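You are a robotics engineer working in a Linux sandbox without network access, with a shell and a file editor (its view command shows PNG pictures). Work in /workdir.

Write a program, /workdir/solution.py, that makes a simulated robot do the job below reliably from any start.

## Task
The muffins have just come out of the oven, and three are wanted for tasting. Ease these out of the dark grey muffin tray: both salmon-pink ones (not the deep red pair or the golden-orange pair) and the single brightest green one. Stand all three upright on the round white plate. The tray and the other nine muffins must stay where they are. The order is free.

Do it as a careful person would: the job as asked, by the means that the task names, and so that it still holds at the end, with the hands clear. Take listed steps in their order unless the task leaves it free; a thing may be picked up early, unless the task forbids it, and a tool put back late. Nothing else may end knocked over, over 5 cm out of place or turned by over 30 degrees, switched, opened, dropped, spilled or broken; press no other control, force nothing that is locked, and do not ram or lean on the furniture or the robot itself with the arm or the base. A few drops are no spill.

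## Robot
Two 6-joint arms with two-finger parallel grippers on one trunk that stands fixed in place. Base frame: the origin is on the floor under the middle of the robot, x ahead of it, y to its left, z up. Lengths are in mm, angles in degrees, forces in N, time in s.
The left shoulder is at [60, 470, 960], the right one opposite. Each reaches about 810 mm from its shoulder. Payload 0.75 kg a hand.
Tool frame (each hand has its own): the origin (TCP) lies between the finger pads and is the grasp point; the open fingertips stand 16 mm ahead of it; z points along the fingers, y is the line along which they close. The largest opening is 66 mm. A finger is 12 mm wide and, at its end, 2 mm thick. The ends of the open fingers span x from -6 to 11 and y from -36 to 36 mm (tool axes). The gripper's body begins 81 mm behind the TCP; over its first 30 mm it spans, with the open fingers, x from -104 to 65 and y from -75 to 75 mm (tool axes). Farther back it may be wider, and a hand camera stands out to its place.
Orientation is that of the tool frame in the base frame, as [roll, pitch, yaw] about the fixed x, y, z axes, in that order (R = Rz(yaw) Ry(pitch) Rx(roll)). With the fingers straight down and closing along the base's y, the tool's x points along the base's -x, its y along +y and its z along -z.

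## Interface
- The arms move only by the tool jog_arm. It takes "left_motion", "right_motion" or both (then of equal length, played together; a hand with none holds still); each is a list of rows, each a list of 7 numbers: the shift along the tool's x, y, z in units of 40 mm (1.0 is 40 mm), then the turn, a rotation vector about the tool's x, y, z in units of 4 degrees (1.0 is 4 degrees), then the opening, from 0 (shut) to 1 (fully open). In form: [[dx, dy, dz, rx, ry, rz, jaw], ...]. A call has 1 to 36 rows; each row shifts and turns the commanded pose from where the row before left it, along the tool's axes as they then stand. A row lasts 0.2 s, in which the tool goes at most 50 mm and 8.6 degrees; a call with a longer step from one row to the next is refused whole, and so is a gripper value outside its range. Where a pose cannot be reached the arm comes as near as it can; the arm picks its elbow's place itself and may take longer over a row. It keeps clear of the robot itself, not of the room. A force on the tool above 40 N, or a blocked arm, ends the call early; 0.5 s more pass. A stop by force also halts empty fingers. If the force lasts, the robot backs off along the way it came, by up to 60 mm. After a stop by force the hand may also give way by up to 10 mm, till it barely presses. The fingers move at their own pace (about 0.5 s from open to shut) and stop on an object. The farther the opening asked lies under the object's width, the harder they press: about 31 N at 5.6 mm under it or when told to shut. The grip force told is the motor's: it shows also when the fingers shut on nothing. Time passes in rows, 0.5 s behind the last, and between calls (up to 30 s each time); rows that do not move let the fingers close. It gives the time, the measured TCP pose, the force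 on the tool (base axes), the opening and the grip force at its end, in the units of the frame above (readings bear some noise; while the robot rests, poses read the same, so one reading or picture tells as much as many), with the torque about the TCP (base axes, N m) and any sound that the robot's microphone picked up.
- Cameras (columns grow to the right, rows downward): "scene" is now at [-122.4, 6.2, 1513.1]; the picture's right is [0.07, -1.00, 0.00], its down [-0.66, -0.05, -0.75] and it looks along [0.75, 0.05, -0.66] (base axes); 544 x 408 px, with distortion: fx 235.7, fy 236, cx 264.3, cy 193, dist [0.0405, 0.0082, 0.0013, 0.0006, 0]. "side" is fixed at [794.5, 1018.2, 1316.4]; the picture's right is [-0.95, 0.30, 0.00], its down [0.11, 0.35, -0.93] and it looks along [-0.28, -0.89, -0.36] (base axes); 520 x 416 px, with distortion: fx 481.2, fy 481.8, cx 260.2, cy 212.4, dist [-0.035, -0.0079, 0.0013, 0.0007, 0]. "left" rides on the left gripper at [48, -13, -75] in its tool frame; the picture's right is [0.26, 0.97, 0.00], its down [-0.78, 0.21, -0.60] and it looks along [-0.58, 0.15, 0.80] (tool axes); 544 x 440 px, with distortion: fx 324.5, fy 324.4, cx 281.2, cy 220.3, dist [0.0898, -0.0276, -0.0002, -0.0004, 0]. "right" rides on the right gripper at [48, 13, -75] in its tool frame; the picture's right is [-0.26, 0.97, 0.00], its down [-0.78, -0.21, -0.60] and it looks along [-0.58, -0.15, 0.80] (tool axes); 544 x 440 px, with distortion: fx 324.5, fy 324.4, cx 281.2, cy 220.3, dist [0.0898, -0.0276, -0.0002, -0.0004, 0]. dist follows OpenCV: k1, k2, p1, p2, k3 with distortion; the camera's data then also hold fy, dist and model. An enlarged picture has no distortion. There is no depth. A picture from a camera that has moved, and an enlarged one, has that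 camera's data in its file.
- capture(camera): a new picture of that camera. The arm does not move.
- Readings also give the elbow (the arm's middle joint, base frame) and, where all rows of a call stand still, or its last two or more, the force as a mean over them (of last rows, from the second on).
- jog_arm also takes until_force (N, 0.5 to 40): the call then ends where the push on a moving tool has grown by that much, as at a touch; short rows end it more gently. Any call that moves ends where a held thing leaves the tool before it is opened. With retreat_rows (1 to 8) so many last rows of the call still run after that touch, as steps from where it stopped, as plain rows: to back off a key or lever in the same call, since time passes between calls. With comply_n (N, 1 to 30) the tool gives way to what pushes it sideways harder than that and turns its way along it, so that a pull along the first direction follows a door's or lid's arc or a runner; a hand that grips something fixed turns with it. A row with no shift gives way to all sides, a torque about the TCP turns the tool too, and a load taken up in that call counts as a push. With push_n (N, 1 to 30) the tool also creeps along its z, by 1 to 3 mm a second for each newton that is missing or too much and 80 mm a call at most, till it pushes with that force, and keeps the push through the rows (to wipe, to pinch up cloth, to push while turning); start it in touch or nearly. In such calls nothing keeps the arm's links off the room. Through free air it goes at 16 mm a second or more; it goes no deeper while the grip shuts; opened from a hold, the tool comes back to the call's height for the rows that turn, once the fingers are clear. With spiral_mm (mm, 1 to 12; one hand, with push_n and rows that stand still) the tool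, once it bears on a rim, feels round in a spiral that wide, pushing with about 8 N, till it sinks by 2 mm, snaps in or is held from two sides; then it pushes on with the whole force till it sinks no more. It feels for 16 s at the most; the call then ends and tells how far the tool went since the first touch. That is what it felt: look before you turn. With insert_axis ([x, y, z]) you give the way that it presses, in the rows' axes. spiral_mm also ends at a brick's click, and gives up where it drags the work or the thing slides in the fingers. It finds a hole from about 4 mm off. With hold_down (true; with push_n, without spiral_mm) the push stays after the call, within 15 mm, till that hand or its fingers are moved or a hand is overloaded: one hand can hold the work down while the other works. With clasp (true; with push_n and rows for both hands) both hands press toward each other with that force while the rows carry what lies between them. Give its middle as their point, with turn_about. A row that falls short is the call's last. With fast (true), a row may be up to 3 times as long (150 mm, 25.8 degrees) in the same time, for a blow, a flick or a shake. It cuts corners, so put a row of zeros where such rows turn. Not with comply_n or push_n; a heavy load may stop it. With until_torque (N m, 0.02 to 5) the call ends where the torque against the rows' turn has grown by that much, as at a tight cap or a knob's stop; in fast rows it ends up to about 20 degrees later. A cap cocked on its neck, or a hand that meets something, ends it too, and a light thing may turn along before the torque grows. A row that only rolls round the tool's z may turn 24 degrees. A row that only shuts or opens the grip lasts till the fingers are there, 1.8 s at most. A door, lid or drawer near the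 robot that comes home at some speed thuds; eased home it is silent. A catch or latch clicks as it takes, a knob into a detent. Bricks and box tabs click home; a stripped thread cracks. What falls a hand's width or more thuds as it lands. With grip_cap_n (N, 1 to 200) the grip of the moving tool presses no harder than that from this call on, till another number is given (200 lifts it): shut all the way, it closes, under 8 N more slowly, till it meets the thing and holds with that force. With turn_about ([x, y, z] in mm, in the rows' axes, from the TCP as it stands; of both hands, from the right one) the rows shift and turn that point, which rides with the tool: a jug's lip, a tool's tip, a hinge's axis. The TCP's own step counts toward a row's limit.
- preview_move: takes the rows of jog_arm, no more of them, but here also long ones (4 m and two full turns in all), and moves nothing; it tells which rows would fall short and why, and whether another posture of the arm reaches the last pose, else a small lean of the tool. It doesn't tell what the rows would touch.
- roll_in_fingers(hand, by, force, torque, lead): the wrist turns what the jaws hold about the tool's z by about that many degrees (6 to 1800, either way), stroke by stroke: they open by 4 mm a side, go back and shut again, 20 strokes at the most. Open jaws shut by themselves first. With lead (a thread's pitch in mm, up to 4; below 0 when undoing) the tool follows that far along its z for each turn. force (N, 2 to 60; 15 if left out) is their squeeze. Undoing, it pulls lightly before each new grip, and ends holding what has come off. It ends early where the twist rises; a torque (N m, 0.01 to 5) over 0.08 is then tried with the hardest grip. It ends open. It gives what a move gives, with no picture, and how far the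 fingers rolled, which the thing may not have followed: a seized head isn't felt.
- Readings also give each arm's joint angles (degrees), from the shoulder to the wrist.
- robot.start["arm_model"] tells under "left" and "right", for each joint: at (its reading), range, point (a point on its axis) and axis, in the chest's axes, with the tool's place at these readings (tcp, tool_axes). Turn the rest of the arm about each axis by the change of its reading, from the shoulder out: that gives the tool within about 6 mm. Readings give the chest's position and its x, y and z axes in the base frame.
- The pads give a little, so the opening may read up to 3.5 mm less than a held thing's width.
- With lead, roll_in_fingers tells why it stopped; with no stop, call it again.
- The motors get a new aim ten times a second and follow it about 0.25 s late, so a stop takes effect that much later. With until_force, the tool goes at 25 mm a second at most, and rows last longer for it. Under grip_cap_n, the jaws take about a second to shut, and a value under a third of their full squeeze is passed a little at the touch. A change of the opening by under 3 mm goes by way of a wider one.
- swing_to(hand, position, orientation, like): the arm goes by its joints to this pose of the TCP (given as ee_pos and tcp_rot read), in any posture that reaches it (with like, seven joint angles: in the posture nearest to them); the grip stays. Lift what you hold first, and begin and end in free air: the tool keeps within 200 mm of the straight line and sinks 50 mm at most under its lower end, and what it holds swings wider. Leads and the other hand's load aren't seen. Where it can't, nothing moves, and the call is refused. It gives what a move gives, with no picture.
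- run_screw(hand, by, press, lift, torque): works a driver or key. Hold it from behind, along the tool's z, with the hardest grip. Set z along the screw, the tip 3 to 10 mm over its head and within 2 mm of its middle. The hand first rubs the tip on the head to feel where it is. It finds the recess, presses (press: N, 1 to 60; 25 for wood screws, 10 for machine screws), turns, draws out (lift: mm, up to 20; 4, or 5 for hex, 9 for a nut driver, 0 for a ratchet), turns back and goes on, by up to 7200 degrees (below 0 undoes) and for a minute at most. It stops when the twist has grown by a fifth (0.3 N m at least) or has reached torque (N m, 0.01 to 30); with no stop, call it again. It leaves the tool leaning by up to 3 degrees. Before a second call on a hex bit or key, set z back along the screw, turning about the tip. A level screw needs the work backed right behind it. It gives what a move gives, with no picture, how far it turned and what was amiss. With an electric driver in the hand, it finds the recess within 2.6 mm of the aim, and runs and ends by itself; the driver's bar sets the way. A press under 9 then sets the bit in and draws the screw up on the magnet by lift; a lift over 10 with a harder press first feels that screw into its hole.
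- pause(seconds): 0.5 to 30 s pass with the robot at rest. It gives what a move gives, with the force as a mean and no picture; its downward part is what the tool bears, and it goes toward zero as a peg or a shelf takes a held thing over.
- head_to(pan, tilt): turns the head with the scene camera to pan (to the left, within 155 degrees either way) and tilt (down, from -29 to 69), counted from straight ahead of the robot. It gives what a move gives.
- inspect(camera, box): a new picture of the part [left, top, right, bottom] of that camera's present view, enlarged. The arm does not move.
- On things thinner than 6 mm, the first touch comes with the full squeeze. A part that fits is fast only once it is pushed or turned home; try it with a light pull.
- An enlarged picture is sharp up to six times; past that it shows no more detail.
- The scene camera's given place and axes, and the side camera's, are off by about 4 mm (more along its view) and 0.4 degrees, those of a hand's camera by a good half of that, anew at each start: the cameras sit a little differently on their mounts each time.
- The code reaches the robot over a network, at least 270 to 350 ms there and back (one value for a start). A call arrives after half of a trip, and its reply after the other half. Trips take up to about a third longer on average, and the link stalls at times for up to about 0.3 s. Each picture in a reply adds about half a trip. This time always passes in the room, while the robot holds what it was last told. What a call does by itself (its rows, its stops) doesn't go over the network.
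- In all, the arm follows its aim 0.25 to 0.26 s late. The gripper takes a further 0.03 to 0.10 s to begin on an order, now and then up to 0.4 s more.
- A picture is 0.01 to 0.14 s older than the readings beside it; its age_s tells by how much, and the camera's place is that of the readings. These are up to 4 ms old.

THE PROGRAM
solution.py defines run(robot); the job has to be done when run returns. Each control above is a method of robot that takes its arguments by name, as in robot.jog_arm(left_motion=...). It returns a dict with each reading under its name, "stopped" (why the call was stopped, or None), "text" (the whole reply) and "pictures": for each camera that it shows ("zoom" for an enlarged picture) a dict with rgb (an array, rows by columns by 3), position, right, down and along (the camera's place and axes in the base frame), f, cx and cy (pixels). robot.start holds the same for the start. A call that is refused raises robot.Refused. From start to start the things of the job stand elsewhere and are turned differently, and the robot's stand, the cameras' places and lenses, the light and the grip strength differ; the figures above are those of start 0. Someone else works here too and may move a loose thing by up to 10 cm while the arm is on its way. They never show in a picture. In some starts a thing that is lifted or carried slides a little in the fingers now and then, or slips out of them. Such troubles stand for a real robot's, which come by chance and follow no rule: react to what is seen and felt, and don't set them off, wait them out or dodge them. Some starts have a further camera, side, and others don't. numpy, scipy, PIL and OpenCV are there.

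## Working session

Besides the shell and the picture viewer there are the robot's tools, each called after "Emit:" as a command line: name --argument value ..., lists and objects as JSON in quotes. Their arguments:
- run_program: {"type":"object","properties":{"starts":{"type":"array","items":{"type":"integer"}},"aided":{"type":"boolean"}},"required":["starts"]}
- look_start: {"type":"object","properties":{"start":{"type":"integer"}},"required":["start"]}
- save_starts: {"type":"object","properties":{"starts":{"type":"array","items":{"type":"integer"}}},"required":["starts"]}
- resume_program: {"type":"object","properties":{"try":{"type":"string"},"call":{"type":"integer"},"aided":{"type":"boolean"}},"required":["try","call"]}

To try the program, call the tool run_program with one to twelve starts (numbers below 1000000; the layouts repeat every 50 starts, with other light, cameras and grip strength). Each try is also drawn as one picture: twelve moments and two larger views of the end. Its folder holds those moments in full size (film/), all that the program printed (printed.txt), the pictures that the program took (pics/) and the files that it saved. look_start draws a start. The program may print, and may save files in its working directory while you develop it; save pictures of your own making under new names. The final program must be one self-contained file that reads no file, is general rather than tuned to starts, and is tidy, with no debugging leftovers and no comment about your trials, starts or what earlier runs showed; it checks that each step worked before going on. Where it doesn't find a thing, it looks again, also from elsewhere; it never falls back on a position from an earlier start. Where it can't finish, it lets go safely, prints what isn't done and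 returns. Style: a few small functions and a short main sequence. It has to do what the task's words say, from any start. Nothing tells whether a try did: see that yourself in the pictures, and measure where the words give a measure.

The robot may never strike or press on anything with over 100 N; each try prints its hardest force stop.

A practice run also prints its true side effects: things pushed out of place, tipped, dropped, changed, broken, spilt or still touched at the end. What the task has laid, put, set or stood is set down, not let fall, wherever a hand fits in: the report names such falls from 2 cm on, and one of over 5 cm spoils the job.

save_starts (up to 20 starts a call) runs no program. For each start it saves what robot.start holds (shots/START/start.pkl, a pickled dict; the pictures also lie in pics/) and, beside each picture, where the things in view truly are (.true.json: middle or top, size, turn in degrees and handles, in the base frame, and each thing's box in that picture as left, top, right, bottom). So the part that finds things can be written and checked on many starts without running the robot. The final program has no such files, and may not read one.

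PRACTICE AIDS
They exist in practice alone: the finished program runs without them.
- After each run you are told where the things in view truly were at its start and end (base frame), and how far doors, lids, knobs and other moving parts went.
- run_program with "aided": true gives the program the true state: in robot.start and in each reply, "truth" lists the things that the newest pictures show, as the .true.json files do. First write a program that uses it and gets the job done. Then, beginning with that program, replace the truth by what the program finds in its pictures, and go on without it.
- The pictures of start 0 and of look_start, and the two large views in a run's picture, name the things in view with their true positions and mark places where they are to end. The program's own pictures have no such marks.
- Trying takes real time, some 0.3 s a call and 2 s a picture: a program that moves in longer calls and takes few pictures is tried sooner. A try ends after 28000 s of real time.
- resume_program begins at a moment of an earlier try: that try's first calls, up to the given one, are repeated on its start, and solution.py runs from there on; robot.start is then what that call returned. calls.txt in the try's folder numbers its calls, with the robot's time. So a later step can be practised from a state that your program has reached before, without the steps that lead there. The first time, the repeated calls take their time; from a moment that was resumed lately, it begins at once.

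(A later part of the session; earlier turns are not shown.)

View /workdir/dev/m1.png

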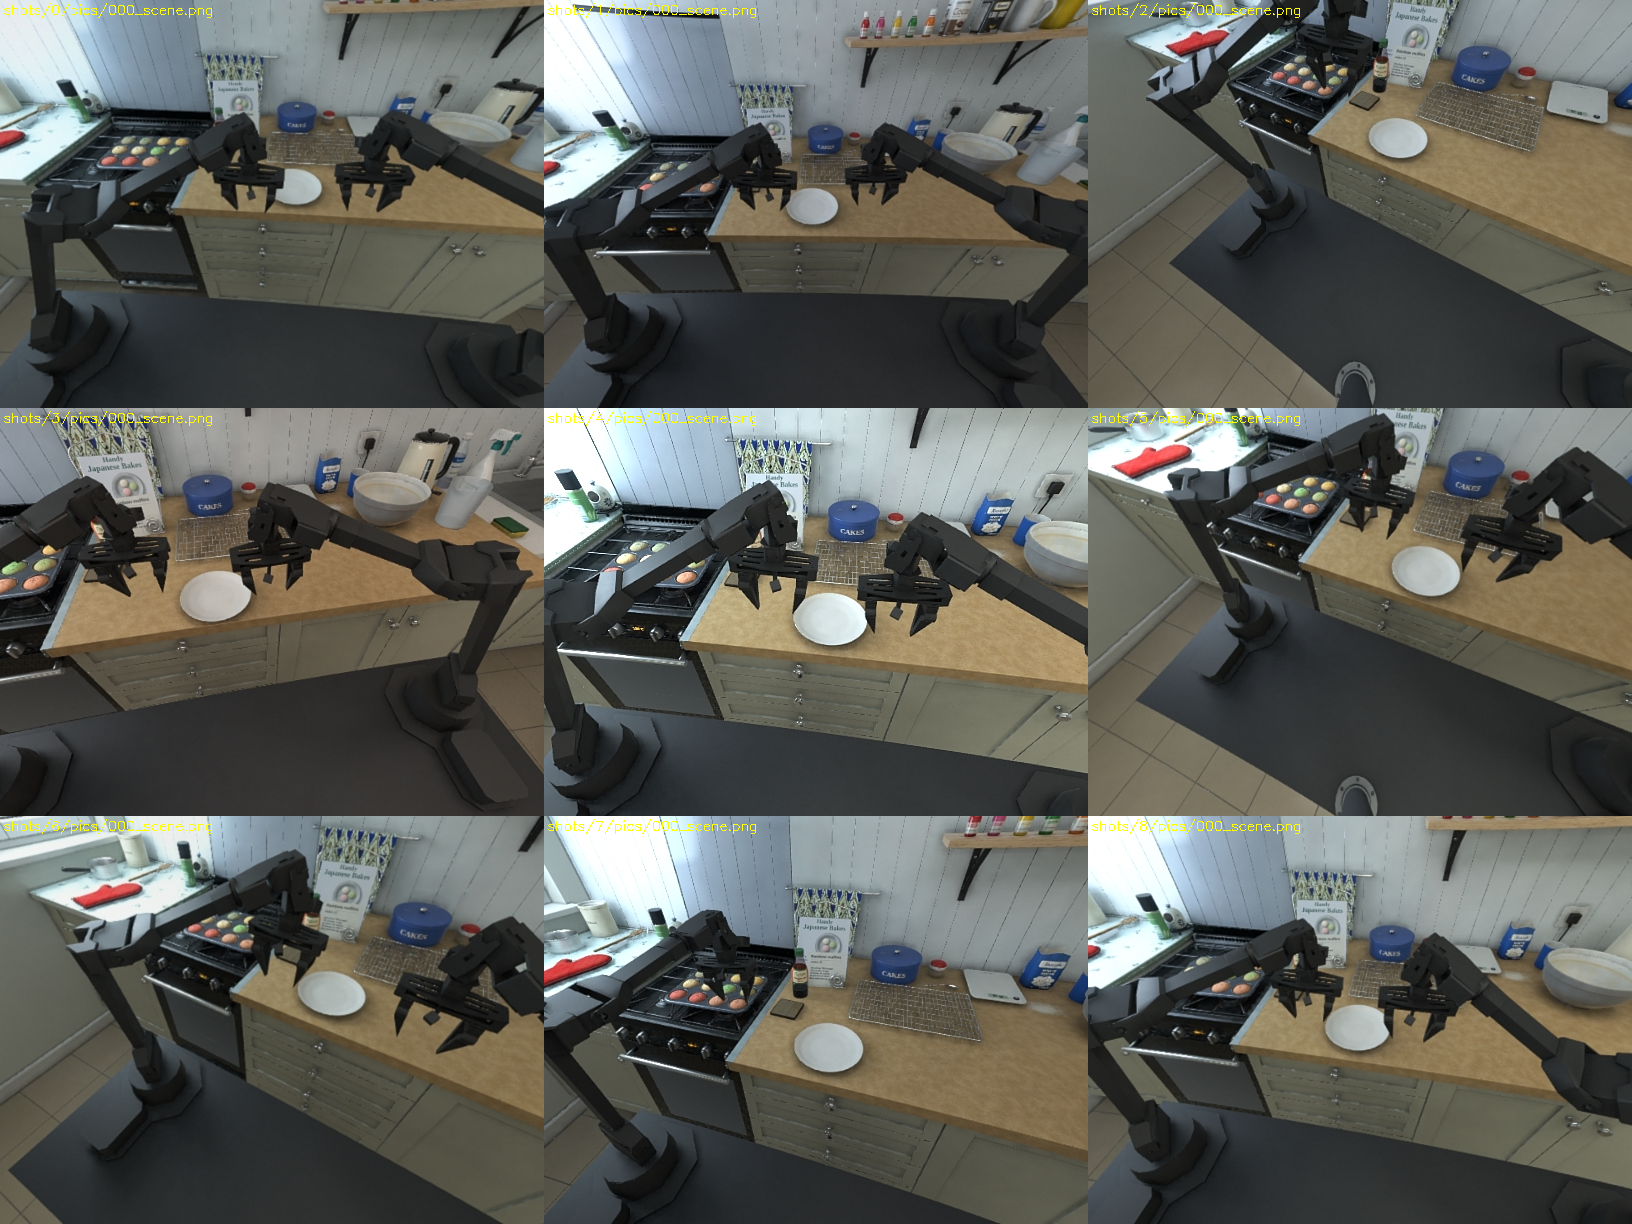

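View /workdir/dev/m2.png

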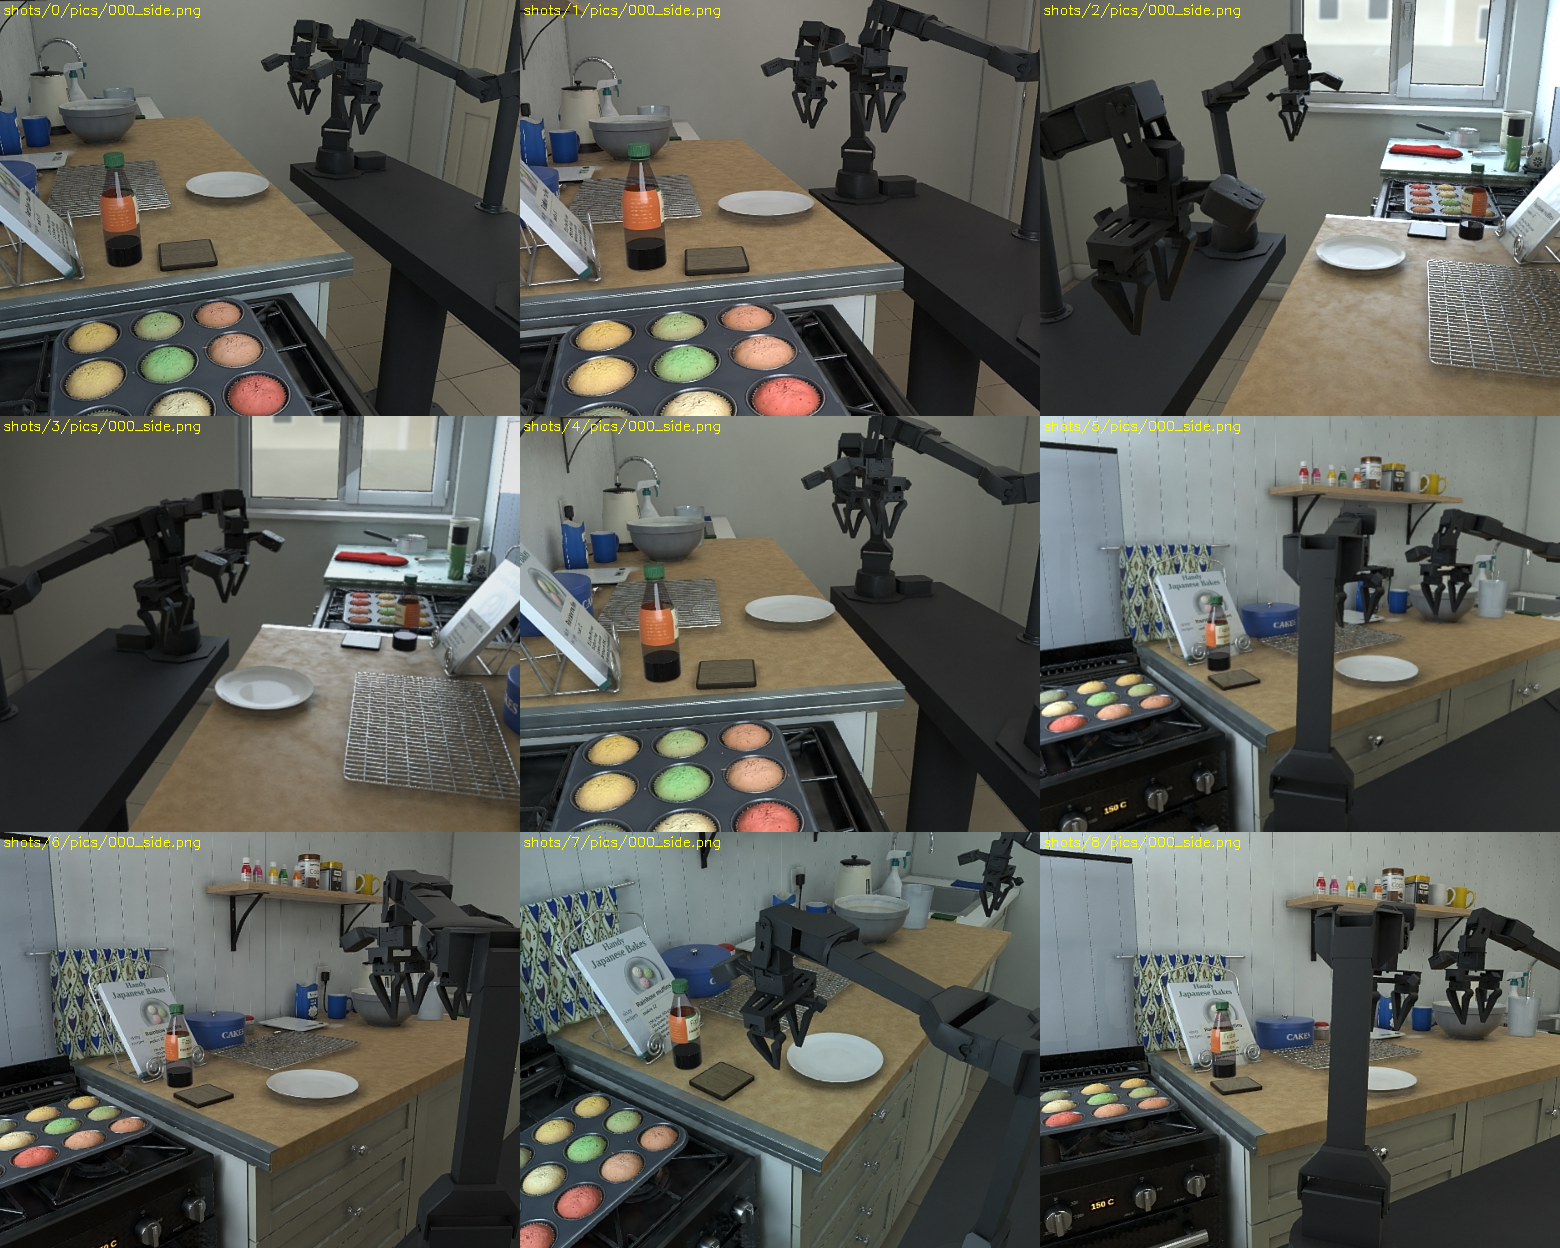

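```bash
cd /workdir; python3 -c "
import json,glob,pickle
for s in range(20):
    j=json.load(open(f'shots/{s}/pics/000_scene.true.json'))
    d=pickle.load(open(f'shots/{s}/start.pkl','rb'))
    print(s,[(t['name'][:6],t.get('centre',t.get('top')),t.get('top_z',t.get('size'))) for t in j['things'] if t['name']!='plate'])
    print('     ',d['left_ee_pos'],d['right_ee_pos'],d['chest position'],d['head pan, tilt'],{c:(p['f'],p['rgb'].shape[:2]) for c,p in d['pictures'].items()})
"
```

```text
0 [('pink m', [680.0, 455.0, 930.0], 948.0), ('pink m', [678.0, 537.0, 932.0], 950.0), ('bright', [761.0, 540.0, 932.0], 950.0), ('side p', [544.0, -57.0, 950.0], [200.0, 197.0, 20.0])]
      [281.9, 69.5, 1110.9] [294.2, -197.3, 1112.5] [0.0, 0.1, 959.9] [4.2, 41.7] {'scene': (235.7, (408, 544)), 'right': (324.5, (440, 544)), 'left': (324.5, (440, 544)), 'side': (481.2, (416, 520))}
1 [('pink m', [580.0, 455.0, 930.0], 948.0), ('pink m', [578.0, 537.0, 932.0], 950.0), ('bright', [661.0, 540.0, 932.0], 950.0), ('side p', [454.0, -5.0, 950.0], [200.0, 197.0, 20.0]), ('wooden', [594.0, 266.0, 944.0], [94.0, 94.0, 9.0]), ('coolin', [720.0, -150.0, 949.0], [403.0, 263.0, 19.0]), ('lid', [698.0, 251.0, 1118.0], [31.0, 31.0, 16.0])]
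      [266.2, 116.0, 1132.5] [311.9, -167.2, 1111.6] [-0.2, -0.1, 959.9] [0.7, 40.5] {'scene': (205.2, (408, 544)), 'right': (324.5, (440, 544)), 'left': (324.5, (440, 544)), 'side': (527.5, (416, 520))}
2 [('pink m', [580.0, 605.0, 930.0], 948.0), ('pink m', [578.0, 687.0, 932.0], 950.0), ('bright', [661.0, 690.0, 932.0], 950.0), ('side p', [445.0, 204.0, 950.0], [200.0, 197.0, 20.0]), ('wooden', [594.0, 416.0, 944.0], [94.0, 94.0, 9.0]), ('lid', [698.0, 401.0, 1118.0], [31.0, 31.0, 16.0])]
      [267.8, 322.1, 1200.8] [300.5, -470.3, 1158.5] [0.1, 0.1, 959.9] [30.1, 56.2] {'scene': (220.4, (408, 544)), 'right': (324.5, (440, 544)), 'left': (324.5, (440, 544)), 'side': (543.1, (416, 520))}
3 [('pink m', [580.0, 555.0, 930.0], 948.0), ('pink m', [578.0, 637.0, 932.0], 950.0), ('bright', [661.0, 640.0, 932.0], 950.0), ('side p', [414.0, 27.0, 950.0], [200.0, 197.0, 20.0]), ('wooden', [594.0, 366.0, 944.0], [94.0, 94.0, 9.0]), ('lid', [698.0, 351.0, 1118.0], [31.0, 31.0, 16.0]), ('soda b', [698.0, 351.0, 1031.0], [60.0, 60.0, 183.0]), ('top dr', [630.0, 148.0, 803.0], None)]
      [313.0, 167.2, 1111.2] [267.3, -110.4, 1111.1] [-0.0, 0.1, 960.0] [-10.2, 47.1] {'scene': (268.0, (408, 544)), 'right': (324.5, (440, 544)), 'left': (324.5, (440, 544)), 'side': (543.1, (416, 520))}
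4 [('pink m', [580.0, 505.0, 930.0], 948.0), ('pink m', [578.0, 587.0, 932.0], 950.0), ('bright', [661.0, 590.0, 932.0], 950.0), ('side p', [435.0, 21.0, 950.0], [200.0, 197.0, 20.0]), ('wooden', [594.0, 316.0, 944.0], [94.0, 94.0, 9.0])]
      [266.9, 114.9, 1143.8] [271.3, -103.1, 1111.2] [-0.2, 0.1, 960.1] [7.4, 41.6] {'scene': (288.1, (408, 544)), 'right': (324.5, (440, 544)), 'left': (324.5, (440, 544)), 'side': (505.1, (416, 520))}
5 [('pink m', [530.0, 505.0, 930.0], 948.0), ('pink m', [528.0, 587.0, 932.0], 950.0), ('bright', [611.0, 590.0, 932.0], 950.0), ('side p', [376.0, 18.0, 950.0], [200.0, 197.0, 20.0]), ('wooden', [544.0, 316.0, 944.0], [94.0, 94.0, 9.0]), ('lid', [648.0, 301.0, 1118.0], [31.0, 31.0, 16.0]), ('soda b', [648.0, 301.0, 1031.0], [60.0, 60.0, 183.0]), ('top dr', [580.0, 98.0, 803.0], None), ('cooker', [377.0, 475.0, 825.0], None), ('coolin', [670.0, -100.0, 949.0], [403.0, 263.0, 19.0])]
      [310.8, 170.8, 1111.3] [274.7, -94.5, 1111.3] [0.1, 0.1, 960.0] [23.3, 56.1] {'scene': (227.2, (408, 544)), 'right': (324.5, (440, 544)), 'left': (324.5, (440, 544)), 'side': (430.6, (416, 520))}
6 [('pink m', [630.0, 555.0, 930.0], 948.0), ('pink m', [628.0, 637.0, 932.0], 950.0), ('bright', [711.0, 640.0, 932.0], 950.0), ('side p', [503.0, 175.0, 950.0], [200.0, 197.0, 20.0]), ('wooden', [644.0, 366.0, 944.0], [94.0, 94.0, 9.0])]
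      [273.2, 225.3, 1157.4] [287.2, -43.4, 1112.2] [-0.1, 0.0, 960.0] [29.7, 44.8] {'scene': (271.4, (408, 544)), 'right': (324.5, (440, 544)), 'left': (324.5, (440, 544)), 'side': (458.8, (416, 520))}
7 [('pink m', [580.0, 505.0, 930.0], 948.0), ('pink m', [578.0, 587.0, 932.0], 950.0), ('bright', [661.0, 590.0, 932.0], 950.0), ('wooden', [594.0, 316.0, 944.0], [94.0, 94.0, 9.0]), ('cooker', [427.0, 475.0, 825.0], None), ('side p', [441.0, 132.0, 950.0], [200.0, 197.0, 20.0]), ('lid', [698.0, 301.0, 1118.0], [31.0, 31.0, 16.0]), ('soda b', [698.0, 301.0, 1031.0], [60.0, 60.0, 183.0]), ('large ', [590.0, 557.0, 901.0], [82.0, 82.0, 5.0]), ('large ', [590.0, 557.0, 892.0], [88.0, 88.0, 13.0]), ('cooker', [427.0, 565.0, 825.0], None), ('pale g', [664.0, 507.0, 932.0], 949.0), ('red mu', [575.0, 671.0, 932.0], 949.0), ('muffin', [659.0, 632.0, 925.0], [340.0, 267.0, 29.0]), ('pan su', [705.0, 564.0, 895.0], [245.0, 467.0, 34.0])]
      [401.8, 388.4, 1112.2] [300.5, -470.0, 1158.3] [-0.0, 0.1, 959.9] [16.9, 36.4] {'scene': (269.4, (408, 544)), 'right': (324.5, (440, 544)), 'left': (324.5, (440, 544)), 'side': (498.6, (416, 520))}
8 [('pink m', [580.0, 555.0, 930.0], 948.0), ('pink m', [578.0, 637.0, 932.0], 950.0), ('bright', [661.0, 640.0, 932.0], 950.0), ('side p', [440.0, 91.0, 950.0], [200.0, 197.0, 20.0]), ('wooden', [594.0, 366.0, 944.0], [94.0, 94.0, 9.0]), ('lid', [698.0, 351.0, 1118.0], [31.0, 31.0, 16.0]), ('soda b', [698.0, 351.0, 1031.0], [60.0, 60.0, 183.0]), ('top dr', [630.0, 148.0, 803.0], None)]
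      [303.1, 184.7, 1112.0] [286.7, -46.6, 1110.3] [-0.0, 0.0, 960.0] [9.3, 40.7] {'scene': (253.9, (408, 544)), 'right': (324.5, (440, 544)), 'left': (324.5, (440, 544)), 'side': (435.4, (416, 520))}
9 [('pink m', [480.0, 355.0, 930.0], 948.0), ('pink m', [478.0, 437.0, 932.0], 950.0), ('bright', [561.0, 440.0, 932.0], 950.0), ('side p', [332.0, -118.0, 950.0], [200.0, 197.0, 20.0]), ('wooden', [494.0, 166.0, 944.0], [94.0, 94.0, 9.0]), ('coolin', [620.0, -250.0, 949.0], [403.0, 263.0, 19.0]), ('lid', [598.0, 151.0, 1118.0], [31.0, 31.0, 16.0]), ('soda b', [598.0, 151.0, 1031.0], [60.0, 60.0, 183.0]), ('top dr', [530.0, -52.0, 803.0], None), ('cooker', [327.0, 325.0, 825.0], None), ('recipe', [715.0, 82.0, 998.0], 1055.0)]
      [288.3, 36.8, 1110.3] [340.8, -309.2, 1112.4] [-0.1, -0.1, 959.9] [19.0, 44.8] {'scene': (237.5, (408, 544)), 'right': (324.5, (440, 544)), 'left': (324.5, (440, 544)), 'side': (543.1, (416, 520))}
10 [('pink m', [580.0, 555.0, 930.0], 948.0), ('pink m', [578.0, 637.0, 932.0], 950.0), ('bright', [661.0, 640.0, 932.0], 950.0), ('side p', [431.0, 194.0, 950.0], [200.0, 197.0, 20.0]), ('wooden', [594.0, 366.0, 944.0], [94.0, 94.0, 9.0]), ('cooker', [427.0, 525.0, 825.0], None), ('lid', [698.0, 351.0, 1118.0], [31.0, 31.0, 16.0]), ('soda b', [698.0, 351.0, 1031.0], [60.0, 60.0, 183.0]), ('cooker', [427.0, 615.0, 825.0], None), ('large ', [590.0, 607.0, 901.0], [82.0, 82.0, 5.0]), ('large ', [590.0, 607.0, 892.0], [88.0, 88.0, 13.0])]
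      [300.5, 369.3, 1142.7] [300.4, -470.1, 1158.2] [-0.0, 0.2, 960.0] [14.9, 38.2] {'scene': (256.2, (408, 544)), 'right': (324.5, (440, 544)), 'left': (324.5, (440, 544)), 'side': (414.7, (416, 520))}
11 [('pink m', [680.0, 455.0, 930.0], 948.0), ('pink m', [678.0, 537.0, 932.0], 950.0), ('bright', [761.0, 540.0, 932.0], 950.0), ('side p', [538.0, 8.0, 950.0], [200.0, 197.0, 20.0])]
      [275.8, 91.1, 1110.1] [275.9, -89.1, 1111.0] [0.1, -0.1, 960.0] [1.1, 28.5] {'scene': (203.0, (408, 544)), 'right': (324.5, (440, 544)), 'left': (324.5, (440, 544)), 'side': (455.7, (416, 520))}
12 [('pink m', [530.0, 555.0, 930.0], 948.0), ('pink m', [528.0, 637.0, 932.0], 950.0), ('bright', [611.0, 640.0, 932.0], 950.0), ('side p', [399.0, 29.0, 950.0], [200.0, 197.0, 20.0]), ('wooden', [544.0, 366.0, 944.0], [94.0, 94.0, 9.0]), ('soda b', [648.0, 351.0, 1031.0], [60.0, 60.0, 183.0]), ('coolin', [670.0, -50.0, 949.0], [403.0, 263.0, 19.0]), ('top dr', [580.0, 148.0, 803.0], None)]
      [302.2, 185.9, 1134.7] [273.6, -96.7, 1110.3] [-0.1, -0.1, 960.1] [3.2, 39.9] {'scene': (280.6, (408, 544)), 'right': (324.5, (440, 544)), 'left': (324.5, (440, 544)), 'side': (543.1, (416, 520))}
13 [('pink m', [480.0, 355.0, 930.0], 948.0), ('pink m', [478.0, 437.0, 932.0], 950.0), ('bright', [561.0, 440.0, 932.0], 950.0), ('red mu', [475.0, 521.0, 932.0], 949.0), ('red mu', [471.0, 605.0, 931.0], 948.0), ('large ', [490.0, 407.0, 901.0], [82.0, 82.0, 5.0]), ('muffin', [559.0, 482.0, 925.0], [340.0, 267.0, 29.0]), ('large ', [490.0, 407.0, 892.0], [88.0, 88.0, 13.0]), ('yellow', [558.0, 524.0, 932.0], 951.0), ('pale g', [564.0, 357.0, 932.0], 949.0), ('yellow', [555.0, 607.0, 932.0], 952.0), ('side p', [345.0, -180.0, 950.0], [200.0, 197.0, 20.0]), ('pan su', [605.0, 414.0, 895.0], [245.0, 467.0,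 34.0]), ('cooker', [327.0, 415.0, 825.0], None), ('cooker', [328.0, 550.0, 825.0], None)]
      [396.8, 469.3, 1107.7] [392.9, -394.8, 1112.1] [0.1, 0.1, 959.9] [13.1, 47.4] {'scene': (254.3, (408, 544)), 'right': (324.5, (440, 544)), 'left': (324.5, (440, 544)), 'side': (425.5, (416, 520))}
14 [('pink m', [580.0, 555.0, 930.0], 948.0), ('pink m', [578.0, 637.0, 932.0], 950.0), ('bright', [661.0, 640.0, 932.0], 950.0), ('side p', [401.0, 162.0, 950.0], [200.0, 197.0, 20.0]), ('wooden', [594.0, 366.0, 944.0], [94.0, 94.0, 9.0]), ('lid', [698.0, 351.0, 1118.0], [31.0, 31.0, 16.0]), ('cooker', [427.0, 525.0, 825.0], None), ('soda b', [698.0, 351.0, 1031.0], [60.0, 60.0, 183.0]), ('cooker', [427.0, 615.0, 825.0], None), ('large ', [590.0, 607.0, 901.0], [82.0, 82.0, 5.0]), ('large ', [590.0, 607.0, 892.0], [88.0, 88.0, 13.0]), ('pale g', [664.0, 557.0, 932.0], 949.0), ('red mu', [575.0, 721.0, 932.0], 949.0)]
      [369.9, 376.1, 1112.0] [300.6, -469.9, 1157.9] [-0.1, -0.0, 959.9] [19.6, 41.2] {'scene': (288.0, (408, 544)), 'right': (324.5, (440, 544)), 'left': (324.5, (440, 544)), 'side': (470.1, (416, 520))}
15 [('pink m', [480.0, 655.0, 930.0], 948.0), ('pink m', [478.0, 737.0, 932.0], 950.0), ('bright', [561.0, 740.0, 932.0], 950.0), ('wooden', [494.0, 466.0, 944.0], [94.0, 94.0, 9.0]), ('side p', [324.0, 124.0, 950.0], [200.0, 197.0, 20.0]), ('lid', [598.0, 451.0, 1118.0], [31.0, 31.0, 16.0]), ('soda b', [598.0, 451.0, 1031.0], [60.0, 60.0, 183.0]), ('stonew', [635.0, -535.0, 1002.0], [260.0, 256.0, 125.0]), ('top dr', [530.0, 248.0, 803.0], None), ('cooker', [327.0, 625.0, 825.0], None), ('recipe', [715.0, 382.0, 998.0], 1055.0), ('pale g', [564.0, 657.0, 932.0], 949.0), ('measur', [565.0, -790.0, 1012.0], [173.0, 120.0, 145.0]), ('large ', [490.0, 707.0, 901.0], [82.0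, 82.0, 5.0]), ('cooker', [764.0, 409.0, 1055.0], [205.0, 17.0, 255.0])]
      [328.2, 362.0, 1112.4] [300.3, -470.0, 1158.1] [0.0, 0.1, 960.0] [3.1, 58.4] {'scene': (254.6, (408, 544)), 'right': (324.5, (440, 544)), 'left': (324.5, (440, 544)), 'side': (382.7, (416, 520))}
16 [('pink m', [630.0, 555.0, 930.0], 948.0), ('pink m', [628.0, 637.0, 932.0], 950.0), ('bright', [711.0, 640.0, 932.0], 950.0), ('side p', [476.0, 86.0, 950.0], [200.0, 197.0, 20.0]), ('wooden', [644.0, 366.0, 944.0], [94.0, 94.0, 9.0])]
      [295.2, 196.6, 1111.8] [290.2, -31.7, 1096.2] [-0.2, -0.2, 960.1] [4.7, 46.6] {'scene': (278.4, (408, 544)), 'right': (324.5, (440, 544)), 'left': (324.5, (440, 544)), 'side': (440.0, (416, 520))}
17 [('pink m', [580.0, 605.0, 930.0], 948.0), ('pink m', [578.0, 687.0, 932.0], 950.0), ('bright', [661.0, 690.0, 932.0], 950.0), ('side p', [439.0, 166.0, 950.0], [200.0, 197.0, 20.0]), ('wooden', [594.0, 416.0, 944.0], [94.0, 94.0, 9.0]), ('lid', [698.0, 401.0, 1118.0], [31.0, 31.0, 16.0]), ('soda b', [698.0, 401.0, 1031.0], [60.0, 60.0, 183.0])]
      [297.9, 294.7, 1159.0] [300.9, -469.6, 1158.1] [-0.1, -0.1, 960.1] [-4.0, 43.0] {'scene': (208.2, (408, 544)), 'right': (324.5, (440, 544)), 'left': (324.5, (440, 544)), 'side': (476.8, (416, 520))}
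18 [('pink m', [580.0, 605.0, 930.0], 948.0), ('pink m', [578.0, 687.0, 932.0], 950.0), ('bright', [661.0, 690.0, 932.0], 950.0), ('side p', [447.0, 166.0, 950.0], [200.0, 197.0, 20.0]), ('wooden', [594.0, 416.0, 944.0], [94.0, 94.0, 9.0]), ('lid', [698.0, 401.0, 1118.0], [31.0, 31.0, 16.0]), ('soda b', [698.0, 401.0, 1031.0], [60.0, 60.0, 183.0]), ('top dr', [630.0, 198.0, 803.0], None)]
      [327.2, 261.6, 1112.5] [300.5, -469.6, 1158.4] [0.0, -0.0, 960.0] [7.4, 46.8] {'scene': (261.5, (408, 544)), 'right': (324.5, (440, 544)), 'left': (324.5, (440, 544)), 'side': (462.2, (416, 520))}
19 [('pink m', [530.0, 405.0, 930.0], 948.0), ('pink m', [528.0, 487.0, 932.0], 950.0), ('bright', [611.0, 490.0, 932.0], 950.0), ('side p', [391.0, -68.0, 950.0], [200.0, 197.0, 20.0]), ('wooden', [544.0, 216.0, 944.0], [94.0, 94.0, 9.0]), ('coolin', [670.0, -200.0, 949.0], [403.0, 263.0, 19.0]), ('lid', [648.0, 201.0, 1118.0], [31.0, 31.0, 16.0]), ('soda b', [648.0, 201.0, 1031.0], [60.0, 60.0, 183.0]), ('cooker', [377.0, 375.0, 825.0], None), ('top dr', [580.0, -2.0, 803.0], None)]
      [282.1, 67.8, 1110.6] [330.0, -256.9, 1112.3] [0.0, -0.1, 960.0] [20.6, 52.9] {'scene': (203.7, (408, 544)), 'right': (324.5, (440, 544)), 'left': (324.5, (440, 544)), 'side': (466.3, (416, 520))}
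```

Emit:
save_starts --starts '[20,21,22,23,24,25,26,27,28,29,30,31,32,33,34,35,36,37,38,39]'

```text
shots/20: start.pkl, pics/000_scene.true.json, pics/000_right.true.json, pics/000_left.true.json, pics/000_side.true.json
shots/21: start.pkl, pics/000_scene.true.json, pics/000_right.true.json, pics/000_left.true.json, pics/000_side.true.json
shots/22: start.pkl, pics/000_scene.true.json, pics/000_right.true.json, pics/000_left.true.json, pics/000_side.true.json
shots/23: start.pkl, pics/000_scene.true.json, pics/000_right.true.json, pics/000_left.true.json, pics/000_side.true.json
shots/24: start.pkl, pics/000_scene.true.json, pics/000_right.true.json, pics/000_left.true.json, pics/000_side.true.json
shots/25: start.pkl, pics/000_scene.true.json, pics/000_right.true.json, pics/000_left.true.json, pics/000_side.true.json
shots/26: start.pkl, pics/000_scene.true.json, pics/000_right.true.json, pics/000_left.true.json, pics/000_side.true.json
shots/27: start.pkl, pics/000_scene.true.json, pics/000_right.true.json, pics/000_left.true.json, pics/000_side.true.json
shots/28: start.pkl, pics/000_scene.true.json, pics/000_right.true.json, pics/000_left.true.json, pics/000_side.true.json
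shots/29: start.pkl, pics/000_scene.true.json, pics/000_right.true.json, pics/000_left.true.json, pics/000_side.true.json
shots/30: start.pkl, pics/000_scene.true.json, pics/000_right.true.json, pics/000_left.true.json, pics/000_side.true.json
shots/31: start.pkl, pics/000_scene.true.json, pics/000_right.true.json, pics/000_left.true.json, pics/000_side.true.json
shots/32: start.pkl, pics/000_scene.true.json, pics/000_right.true.json, pics/000_left.true.json, pics/000_side.true.json
shots/33: start.pkl, pics/000_scene.true.json, pics/000_right.true.json, pics/000_left.true.json, pics/000_side.true.json
shots/34: start.pkl, pics/000_scene.true.json, pics/000_right.true.json, pics/000_left.true.json, pics/000_side.true.json
shots/35: start.pkl, pics/000_scene.true.json, pics/000_right.true.json, pics/000_left.true.json, pics/000_side.true.json
shots/36: start.pkl, pics/000_scene.true.json, pics/000_right.true.json, pics/000_left.true.json, pics/000_side.true.json
shots/37: start.pkl, pics/000_scene.true.json, pics/000_right.true.json, pics/000_left.true.json, pics/000_side.true.json
shots/38: start.pkl, pics/000_scene.true.json, pics/000_right.true.json, pics/000_left.true.json, pics/000_side.true.json
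shots/39: start.pkl, pics/000_scene.true.json, pics/000_right.true.json, pics/000_left.true.json, pics/000_side.true.json
```

```bash
cd /workdir; python3 -c "
import json,glob,pickle
A={}
for s in range(40):
    j=json.load(open(f'shots/{s}/pics/000_scene.true.json'))
    d=pickle.load(open(f'shots/{s}/start.pkl','rb'))
    T=j['things']
    print(s,[(t['name'][:6],t.get('centre',t.get('top'))) for t in T if t['name'] in('plate','pink muffin','bright green muffin')],d['left_ee_pos'],d['right_ee_pos'],list(d['pictures']), d['pictures']['scene']['position'])
    p=[t for t in T if t['name']=='bright green muffin'][0]['centre']
    for f in glob.glob(f'shots/{s}/pics/*.true.json'):
      for t in json.load(open(f))['things']:
        if 'centre' in t and t['name']!='side plate':
            k=(t['name'],round(t['centre'][0]-p[0]),round(t['centre'][1]-p[1]))
            t.pop('box',0);A[k]=t
for k in sorted(A): print(k,A[k])
"
```

```text
0 [('pink m', [680.0, 455.0, 930.0]), ('plate', [544.0, -57.0, 946.0]), ('pink m', [678.0, 537.0, 932.0]), ('bright', [761.0, 540.0, 932.0])] [281.9, 69.5, 1110.9] [294.2, -197.3, 1112.5] ['scene', 'right', 'left', 'side'] [-122.4    6.2 1513.1]
1 [('pink m', [580.0, 455.0, 930.0]), ('plate', [454.0, -5.0, 946.0]), ('pink m', [578.0, 537.0, 932.0]), ('bright', [661.0, 540.0, 932.0])] [266.2, 116.0, 1132.5] [311.9, -167.2, 1111.6] ['scene', 'right', 'left', 'side'] [-1.2140e+02  1.0000e+00  1.5147e+03]
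2 [('pink m', [580.0, 605.0, 930.0]), ('plate', [445.0, 204.0, 946.0]), ('pink m', [578.0, 687.0, 932.0]), ('bright', [661.0, 690.0, 932.0])] [267.8, 322.1, 1200.8] [300.5, -470.3, 1158.5] ['scene', 'right', 'left', 'side'] [-145.    35.9 1493.1]
3 [('pink m', [580.0, 555.0, 930.0]), ('plate', [414.0, 27.0, 946.0]), ('pink m', [578.0, 637.0, 932.0]), ('bright', [661.0, 640.0, 932.0])] [313.0, 167.2, 1111.2] [267.3, -110.4, 1111.1] ['scene', 'right', 'left', 'side'] [-127.8  -14.2 1505.2]
4 [('pink m', [580.0, 505.0, 930.0]), ('plate', [435.0, 21.0, 946.0]), ('pink m', [578.0, 587.0, 932.0]), ('bright', [661.0, 590.0, 932.0])] [266.9, 114.9, 1143.8] [271.3, -103.1, 1111.2] ['scene', 'right', 'left', 'side'] [-122.9   10.9 1513.1]
5 [('pink m', [530.0, 505.0, 930.0]), ('plate', [376.0, 18.0, 946.0]), ('pink m', [528.0, 587.0, 932.0]), ('bright', [611.0, 590.0, 932.0])] [310.8, 170.8, 1111.3] [274.7, -94.5, 1111.3] ['scene', 'right', 'left', 'side'] [-141.2   28.4 1493.2]
6 [('pink m', [630.0, 555.0, 930.0]), ('plate', [503.0, 175.0, 946.0]), ('pink m', [628.0, 637.0, 932.0]), ('bright', [711.0, 640.0, 932.0])] [273.2, 225.3, 1157.4] [287.2, -43.4, 1112.2] ['scene', 'right', 'left', 'side'] [-135.4   40.7 1508.5]
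7 [('pink m', [580.0, 505.0, 930.0]), ('plate', [441.0, 132.0, 946.0]), ('pink m', [578.0, 587.0, 932.0]), ('bright', [661.0, 590.0, 932.0])] [401.8, 388.4, 1112.2] [300.5, -470.0, 1158.3] ['scene', 'right', 'left', 'side'] [-122.5   25.7 1521. ]
8 [('pink m', [580.0, 555.0, 930.0]), ('plate', [440.0, 91.0, 946.0]), ('pink m', [578.0, 637.0, 932.0]), ('bright', [661.0, 640.0, 932.0])] [303.1, 184.7, 1112.0] [286.7, -46.6, 1110.3] ['scene', 'right', 'left', 'side'] [-122.7   13.9 1514.4]
9 [('pink m', [480.0, 355.0, 930.0]), ('plate', [332.0, -118.0, 946.0]), ('pink m', [478.0, 437.0, 932.0]), ('bright', [561.0, 440.0, 932.0])] [288.3, 36.8, 1110.3] [340.8, -309.2, 1112.4] ['scene', 'right', 'left', 'side'] [-129.2   26.8 1508.4]
10 [('pink m', [580.0, 555.0, 930.0]), ('plate', [431.0, 194.0, 946.0]), ('pink m', [578.0, 637.0, 932.0]), ('bright', [661.0, 640.0, 932.0])] [300.5, 369.3, 1142.7] [300.4, -470.1, 1158.2] ['scene', 'right', 'left', 'side'] [-122.8   22.5 1518.2]
11 [('pink m', [680.0, 455.0, 930.0]), ('plate', [538.0, 8.0, 946.0]), ('pink m', [678.0, 537.0, 932.0]), ('bright', [761.0, 540.0, 932.0])] [275.8, 91.1, 1110.1] [275.9, -89.1, 1111.0] ['scene', 'right', 'left', 'side'] [-114.9    1.7 1533.4]
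12 [('pink m', [530.0, 555.0, 930.0]), ('plate', [399.0, 29.0, 946.0]), ('pink m', [528.0, 637.0, 932.0]), ('bright', [611.0, 640.0, 932.0])] [302.2, 185.9, 1134.7] [273.6, -96.7, 1110.3] ['scene', 'right', 'left', 'side'] [-121.1    4.7 1515.7]
13 [('pink m', [480.0, 355.0, 930.0]), ('plate', [345.0, -180.0, 946.0]), ('pink m', [478.0, 437.0, 932.0]), ('bright', [561.0, 440.0, 932.0])] [396.8, 469.3, 1107.7] [392.9, -394.8, 1112.1] ['scene', 'right', 'left', 'side'] [-128.9   18.2 1504.8]
14 [('pink m', [580.0, 555.0, 930.0]), ('plate', [401.0, 162.0, 946.0]), ('pink m', [578.0, 637.0, 932.0]), ('bright', [661.0, 640.0, 932.0])] [369.9, 376.1, 1112.0] [300.6, -469.9, 1157.9] ['scene', 'right', 'left', 'side'] [-126.9   28.5 1513.6]
15 [('pink m', [480.0, 655.0, 930.0]), ('plate', [324.0, 124.0, 946.0]), ('pink m', [478.0, 737.0, 932.0]), ('bright', [561.0, 740.0, 932.0])] [328.2, 362.0, 1112.4] [300.3, -470.0, 1158.1] ['scene', 'right', 'left', 'side'] [-138.     3.6 1490.4]
16 [('pink m', [630.0, 555.0, 930.0]), ('plate', [476.0, 86.0, 946.0]), ('pink m', [628.0, 637.0, 932.0]), ('bright', [711.0, 640.0, 932.0])] [295.2, 196.6, 1111.8] [290.2, -31.7, 1096.2] ['scene', 'right', 'left', 'side'] [-126.4    6.7 1505.8]
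17 [('pink m', [580.0, 605.0, 930.0]), ('plate', [439.0, 166.0, 946.0]), ('pink m', [578.0, 687.0, 932.0]), ('bright', [661.0, 690.0, 932.0])] [297.9, 294.7, 1159.0] [300.9, -469.6, 1158.1] ['scene', 'right', 'left', 'side'] [-123.4   -5.9 1511.1]
18 [('pink m', [580.0, 605.0, 930.0]), ('plate', [447.0, 166.0, 946.0]), ('pink m', [578.0, 687.0, 932.0]), ('bright', [661.0, 690.0, 932.0])] [327.2, 261.6, 1112.5] [300.5, -469.6, 1158.4] ['scene', 'right', 'left', 'side'] [-127.    10.5 1505.7]
19 [('pink m', [530.0, 405.0, 930.0]), ('plate', [391.0, -68.0, 946.0]), ('pink m', [528.0, 487.0, 932.0]), ('bright', [611.0, 490.0, 932.0])] [282.1, 67.8, 1110.6] [330.0, -256.9, 1112.3] ['scene', 'right', 'left', 'side'] [-136.8   26.4 1497.3]
20 [('pink m', [580.0, 355.0, 930.0]), ('plate', [441.0, -79.0, 946.0]), ('pink m', [578.0, 437.0, 932.0]), ('bright', [661.0, 440.0, 932.0])] [281.7, 70.0, 1110.9] [313.4, -165.9, 1111.7] ['scene', 'right', 'left', 'side'] [-117.9   10.5 1525.1]
21 [('pink m', [580.0, 605.0, 930.0]), ('plate', [427.0, 111.0, 946.0]), ('pink m', [578.0, 687.0, 932.0]), ('bright', [661.0, 690.0, 932.0])] [296.3, 194.8, 1111.5] [300.6, -470.4, 1157.8] ['scene', 'right', 'left', 'side'] [-130.4   -4.8 1499.7]
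22 [('pink m', [580.0, 605.0, 930.0]), ('plate', [411.0, 123.0, 946.0]), ('pink m', [578.0, 687.0, 932.0]), ('bright', [661.0, 690.0, 932.0])] [362.9, 322.6, 1112.5] [300.4, -470.1, 1158.0] ['scene', 'right', 'left', 'side'] [-142.3   35.5 1495.8]
23 [('pink m', [730.0, 505.0, 930.0]), ('plate', [576.0, 15.0, 946.0]), ('pink m', [728.0, 587.0, 932.0]), ('bright', [811.0, 590.0, 932.0])] [263.6, 121.8, 1111.6] [260.8, -126.1, 1111.1] ['scene', 'right', 'left', 'side'] [-129.1  -16.8 1504.1]
24 [('pink m', [580.0, 605.0, 930.0]), ('plate', [424.0, 112.0, 946.0]), ('pink m', [578.0, 687.0, 932.0]), ('bright', [661.0, 690.0, 932.0])] [366.7, 319.4, 1111.7] [300.6, -469.8, 1157.7] ['scene', 'right', 'left', 'side'] [-120.9  -14.1 1518.6]
25 [('pink m', [580.0, 555.0, 930.0]), ('plate', [417.0, 124.0, 946.0]), ('pink m', [578.0, 637.0, 932.0]), ('bright', [661.0, 640.0, 932.0])] [365.4, 294.8, 1112.1] [284.4, -55.4, 1110.0] ['scene', 'right', 'left', 'side'] [-129.     3.2 1501.5]
26 [('pink m', [630.0, 505.0, 930.0]), ('plate', [463.0, 107.0, 946.0]), ('pink m', [628.0, 587.0, 932.0]), ('bright', [711.0, 590.0, 932.0])] [336.2, 250.1, 1111.4] [282.2, -68.0, 1110.6] ['scene', 'right', 'left', 'side'] [-137.7   26.  1496.2]
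27 [('pink m', [530.0, 505.0, 930.0]), ('plate', [393.0, 132.0, 946.0]), ('pink m', [528.0, 587.0, 932.0]), ('bright', [611.0, 590.0, 932.0])] [297.0, 294.4, 1154.2] [288.0, -35.3, 1109.9] ['scene', 'right', 'left', 'side'] [-122.9   25.7 1520.2]
28 [('pink m', [580.0, 555.0, 930.0]), ('plate', [409.0, 93.0, 946.0]), ('pink m', [578.0, 637.0, 932.0]), ('bright', [661.0, 640.0, 932.0])] [322.9, 266.2, 1112.6] [282.6, -67.0, 1110.4] ['scene', 'right', 'left', 'side'] [-124.8   17.5 1511.5]
29 [('pink m', [580.0, 605.0, 930.0]), ('plate', [468.0, 84.0, 946.0]), ('pink m', [578.0, 687.0, 932.0]), ('bright', [661.0, 690.0, 932.0])] [331.3, 255.6, 1112.0] [279.2, -77.9, 1110.4] ['scene', 'right', 'left', 'side'] [-133.    21.2 1500. ]
30 [('pink m', [530.0, 505.0, 930.0]), ('plate', [373.0, 27.0, 946.0]), ('pink m', [528.0, 587.0, 932.0]), ('bright', [611.0, 590.0, 932.0])] [298.6, 191.6, 1111.5] [276.5, -88.2, 1110.2] ['scene', 'right', 'left', 'side'] [-141.3   28.7 1493.3]
31 [('pink m', [480.0, 355.0, 930.0]), ('plate', [318.0, -120.0, 946.0]), ('pink m', [478.0, 437.0, 932.0]), ('bright', [561.0, 440.0, 932.0])] [300.8, 469.7, 1153.6] [312.7, -278.0, 1156.2] ['scene', 'right', 'left', 'side'] [-121.1    5.5 1516. ]
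32 [('pink m', [480.0, 455.0, 930.0]), ('plate', [367.0, 81.0, 946.0]), ('pink m', [478.0, 537.0, 932.0]), ('bright', [561.0, 540.0, 932.0])] [327.7, 260.2, 1111.5] [278.1, -80.4, 1110.6] ['scene', 'right', 'left', 'side'] [-130.1   24.3 1505.5]
33 [('pink m', [630.0, 555.0, 930.0]), ('plate', [476.0, 131.0, 946.0]), ('pink m', [628.0, 637.0, 932.0]), ('bright', [711.0, 640.0, 932.0])] [275.6, 223.4, 1154.6] [288.1, -37.1, 1110.1] ['scene', 'right', 'left', 'side'] [-129.1   20.5 1505.5]
34 [('pink m', [530.0, 605.0, 930.0]), ('plate', [378.0, 186.0, 946.0]), ('pink m', [528.0, 687.0, 932.0]), ('bright', [611.0, 690.0, 932.0])] [309.7, 317.9, 1175.5] [300.5, -469.8, 1158.5] ['scene', 'right', 'left', 'side'] [-142.5   36.7 1496.3]
35 [('pink m', [630.0, 605.0, 930.0]), ('plate', [479.0, 126.0, 946.0]), ('pink m', [628.0, 687.0, 932.0]), ('bright', [711.0, 690.0, 932.0])] [297.5, 193.5, 1111.6] [283.5, -61.3, 1109.9] ['scene', 'right', 'left', 'side'] [-122.8   25.8 1520.4]
36 [('pink m', [530.0, 405.0, 930.0]), ('plate', [380.0, -33.0, 946.0]), ('pink m', [528.0, 487.0, 932.0]), ('bright', [611.0, 490.0, 932.0])] [274.1, 94.5, 1111.5] [266.6, -114.0, 1111.6] ['scene', 'right', 'left', 'side'] [-125.3    8.4 1507.9]
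37 [('pink m', [580.0, 505.0, 930.0]), ('plate', [415.0, 111.0, 946.0]), ('pink m', [578.0, 587.0, 932.0]), ('bright', [661.0, 590.0, 932.0])] [288.9, 205.3, 1112.2] [286.2, -49.5, 1110.2] ['scene', 'right', 'left', 'side'] [-120.3   -5.6 1517.5]
38 [('pink m', [480.0, 355.0, 930.0]), ('plate', [328.0, -170.0, 946.0]), ('pink m', [478.0, 437.0, 932.0]), ('bright', [561.0, 440.0, 932.0])] [397.0, 469.5, 1107.9] [327.8, -365.3, 1112.9] ['scene', 'right', 'left', 'side'] [-119.     1.9 1520.2]
39 [('pink m', [530.0, 555.0, 930.0]), ('plate', [383.0, 138.0, 946.0]), ('pink m', [528.0, 637.0, 932.0]), ('bright', [611.0, 640.0, 932.0])] [404.7, 445.3, 1112.5] [300.3, -469.9, 1158.5] ['scene', 'right', 'left', 'side'] [-121.6   -1.8 1514.4]
('bright green muffin', 0, 0) {'name': 'bright green muffin', 'centre': [611.0, 640.0, 932.0], 'corners': [[639.0, 634.0, 939.0], [615.0, 669.0, 939.0], [583.0, 646.0, 939.0], [605.0, 612.0, 939.0]], 'top_z': 950.0}
('cooker back right knob', -234, -25) {'name': 'cooker back right knob', 'centre': [377.0, 615.0, 825.0], 'handles': [[377.0, 615.0, 825.0]], 'moves': 'turns', 'axis': [1.0, 0.0, 0.0], 'pivot': [391.0, 615.0, 825.0], 'now': 0.0, 'shut_open': [0.0, 160.0]}
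('cooker front right knob', -234, -115) {'name': 'cooker front right knob', 'centre': [377.0, 525.0, 825.0], 'handles': [[377.0, 525.0, 825.0]], 'moves': 'turns', 'axis': [1.0, 0.0, 0.0], 'pivot': [391.0, 525.0, 825.0], 'now': 0.0, 'shut_open': [0.0, 160.0]}
('cooker oven dial', -233, 110) {'name': 'cooker oven dial', 'centre': [328.0, 550.0, 825.0], 'handles': [[327.0, 550.0, 825.0]], 'moves': 'turns', 'axis': [1.0, 0.0, 0.0], 'pivot': [341.0, 550.0, 825.0], 'now': 0.0, 'shut_open': [0.0, 260.0]}
('cookery book', 203, -331) {'name': 'cookery book', 'centre': [764.0, 409.0, 1055.0], 'size': [205.0, 17.0, 255.0], 'yaw': -83.0, 'tilt': 35, 'foot_top_z': [946.0, 1164.0]}
('cooling rack', 59, -690) {'name': 'cooling rack', 'centre': [670.0, -200.0, 949.0], 'size': [403.0, 263.0, 19.0], 'yaw': -90.0, 'tilt': 0, 'foot_top_z': [939.0, 958.0]}
('large burner cap', -71, -33) {'name': 'large burner cap', 'centre': [540.0, 607.0, 901.0], 'size': [82.0, 82.0, 5.0], 'yaw': -90.0, 'tilt': 0, 'foot_top_z': [899.0, 904.0]}
('large burner crown', -71, -33) {'name': 'large burner crown', 'centre': [540.0, 607.0, 892.0], 'size': [88.0, 88.0, 13.0], 'yaw': -90.0, 'tilt': 0, 'foot_top_z': [885.0, 899.0]}
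('lid', 37, -289) {'name': 'lid', 'centre': [648.0, 351.0, 1118.0], 'size': [31.0, 31.0, 16.0], 'yaw': -70.0, 'tilt': 0, 'foot_top_z': [1110.0, 1126.0]}
('measuring jug', 4, -1530) {'name': 'measuring jug', 'centre': [565.0, -790.0, 1012.0], 'size': [173.0, 120.0, 145.0], 'yaw': -70.0, 'tilt': 0, 'foot_top_z': [940.0, 1085.0], 'handles': [[592.0, -866.0, 1020.0]]}
('muffin tin', -2, 42) {'name': 'muffin tin', 'centre': [609.0, 682.0, 925.0], 'size': [340.0, 267.0, 29.0], 'yaw': -88.0, 'tilt': 0, 'foot_top_z': [911.0, 940.0]}
('orange muffin', 87, -80) {'name': 'orange muffin', 'centre': [698.0, 560.0, 932.0], 'corners': [[727.0, 554.0, 938.0], [698.0, 589.0, 939.0], [669.0, 565.0, 938.0], [698.0, 532.0, 939.0]], 'top_z': 950.0}
('pale green muffin', 3, -83) {'name': 'pale green muffin', 'centre': [614.0, 557.0, 932.0], 'corners': [[644.0, 563.0, 938.0], [610.0, 586.0, 938.0], [584.0, 551.0, 938.0], [620.0, 528.0, 938.0]], 'top_z': 949.0}
('pan support', 44, -26) {'name': 'pan support', 'centre': [605.0, 414.0, 895.0], 'size': [245.0, 467.0, 34.0], 'yaw': -90.0, 'tilt': 0, 'foot_top_z': [878.0, 912.0]}
('pink muffin', -83, -3) {'name': 'pink muffin', 'centre': [528.0, 637.0, 932.0], 'corners': [[558.0, 631.0, 938.0], [532.0, 667.0, 939.0], [498.0, 641.0, 939.0], [521.0, 608.0, 938.0]], 'top_z': 950.0}
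('pink muffin', -81, -85) {'name': 'pink muffin', 'centre': [530.0, 555.0, 930.0], 'corners': [[559.0, 551.0, 937.0], [536.0, 584.0, 937.0], [501.0, 558.0, 937.0], [526.0, 525.0, 937.0]], 'top_z': 948.0}
('recipe sheet', 154, -358) {'name': 'recipe sheet', 'centre': [715.0, 182.0, 998.0], 'corners': [[765.0, 115.0, 1055.0], [745.0, 262.0, 1053.0], [666.0, 249.0, 940.0], [690.0, 103.0, 941.0]], 'top_z': 1055.0, 'own_corners': [[666.0, 249.0, 940.0], [690.0, 103.0, 941.0], [765.0, 115.0, 1055.0], [745.0, 262.0, 1053.0]], 'lies_open': 0.6}
('red muffin', -90, 165) {'name': 'red muffin', 'centre': [471.0, 605.0, 931.0], 'corners': [[502.0, 611.0, 937.0], [467.0, 633.0, 938.0], [442.0, 600.0, 938.0], [475.0, 576.0, 938.0]], 'top_z': 948.0}
('red muffin', -86, 81) {'name': 'red muffin', 'centre': [525.0, 721.0, 932.0], 'corners': [[556.0, 727.0, 938.0], [521.0, 750.0, 938.0], [496.0, 716.0, 939.0], [529.0, 692.0, 938.0]], 'top_z': 949.0}
('soda bottle', 37, -289) {'name': 'soda bottle', 'centre': [648.0, 351.0, 1031.0], 'size': [60.0, 60.0, 183.0], 'yaw': -70.0, 'tilt': 0, 'foot_top_z': [940.0, 1123.0]}
('stoneware mixing bowl', 74, -1275) {'name': 'stoneware mixing bowl', 'centre': [685.0, -585.0, 1002.0], 'size': [260.0, 256.0, 125.0], 'yaw': -90.0, 'tilt': 0, 'foot_top_z': [940.0, 1065.0]}
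('top drawer', -31, -492) {'name': 'top drawer', 'centre': [580.0, -2.0, 803.0], 'handles': [[285.0, -2.0, 823.0]], 'moves': 'slides', 'axis': [-1.0, 0.0, 0.0], 'now': 0.0, 'shut_open': [0.0, 615.0]}
('wooden coaster', -67, -274) {'name': 'wooden coaster', 'centre': [544.0, 366.0, 944.0], 'size': [94.0, 94.0, 9.0], 'yaw': -94.0, 'tilt': 0, 'foot_top_z': [940.0, 949.0]}
('yellow muffin', -6, 167) {'name': 'yellow muffin', 'centre': [555.0, 607.0, 932.0], 'corners': [[584.0, 612.0, 939.0], [549.0, 635.0, 940.0], [527.0, 601.0, 939.0], [561.0, 579.0, 939.0]], 'top_z': 952.0}
('yellow muffin', -3, 84) {'name': 'yellow muffin', 'centre': [558.0, 524.0, 932.0], 'corners': [[587.0, 528.0, 939.0], [554.0, 553.0, 939.0], [529.0, 518.0, 939.0], [561.0, 495.0, 939.0]], 'top_z': 951.0}
```

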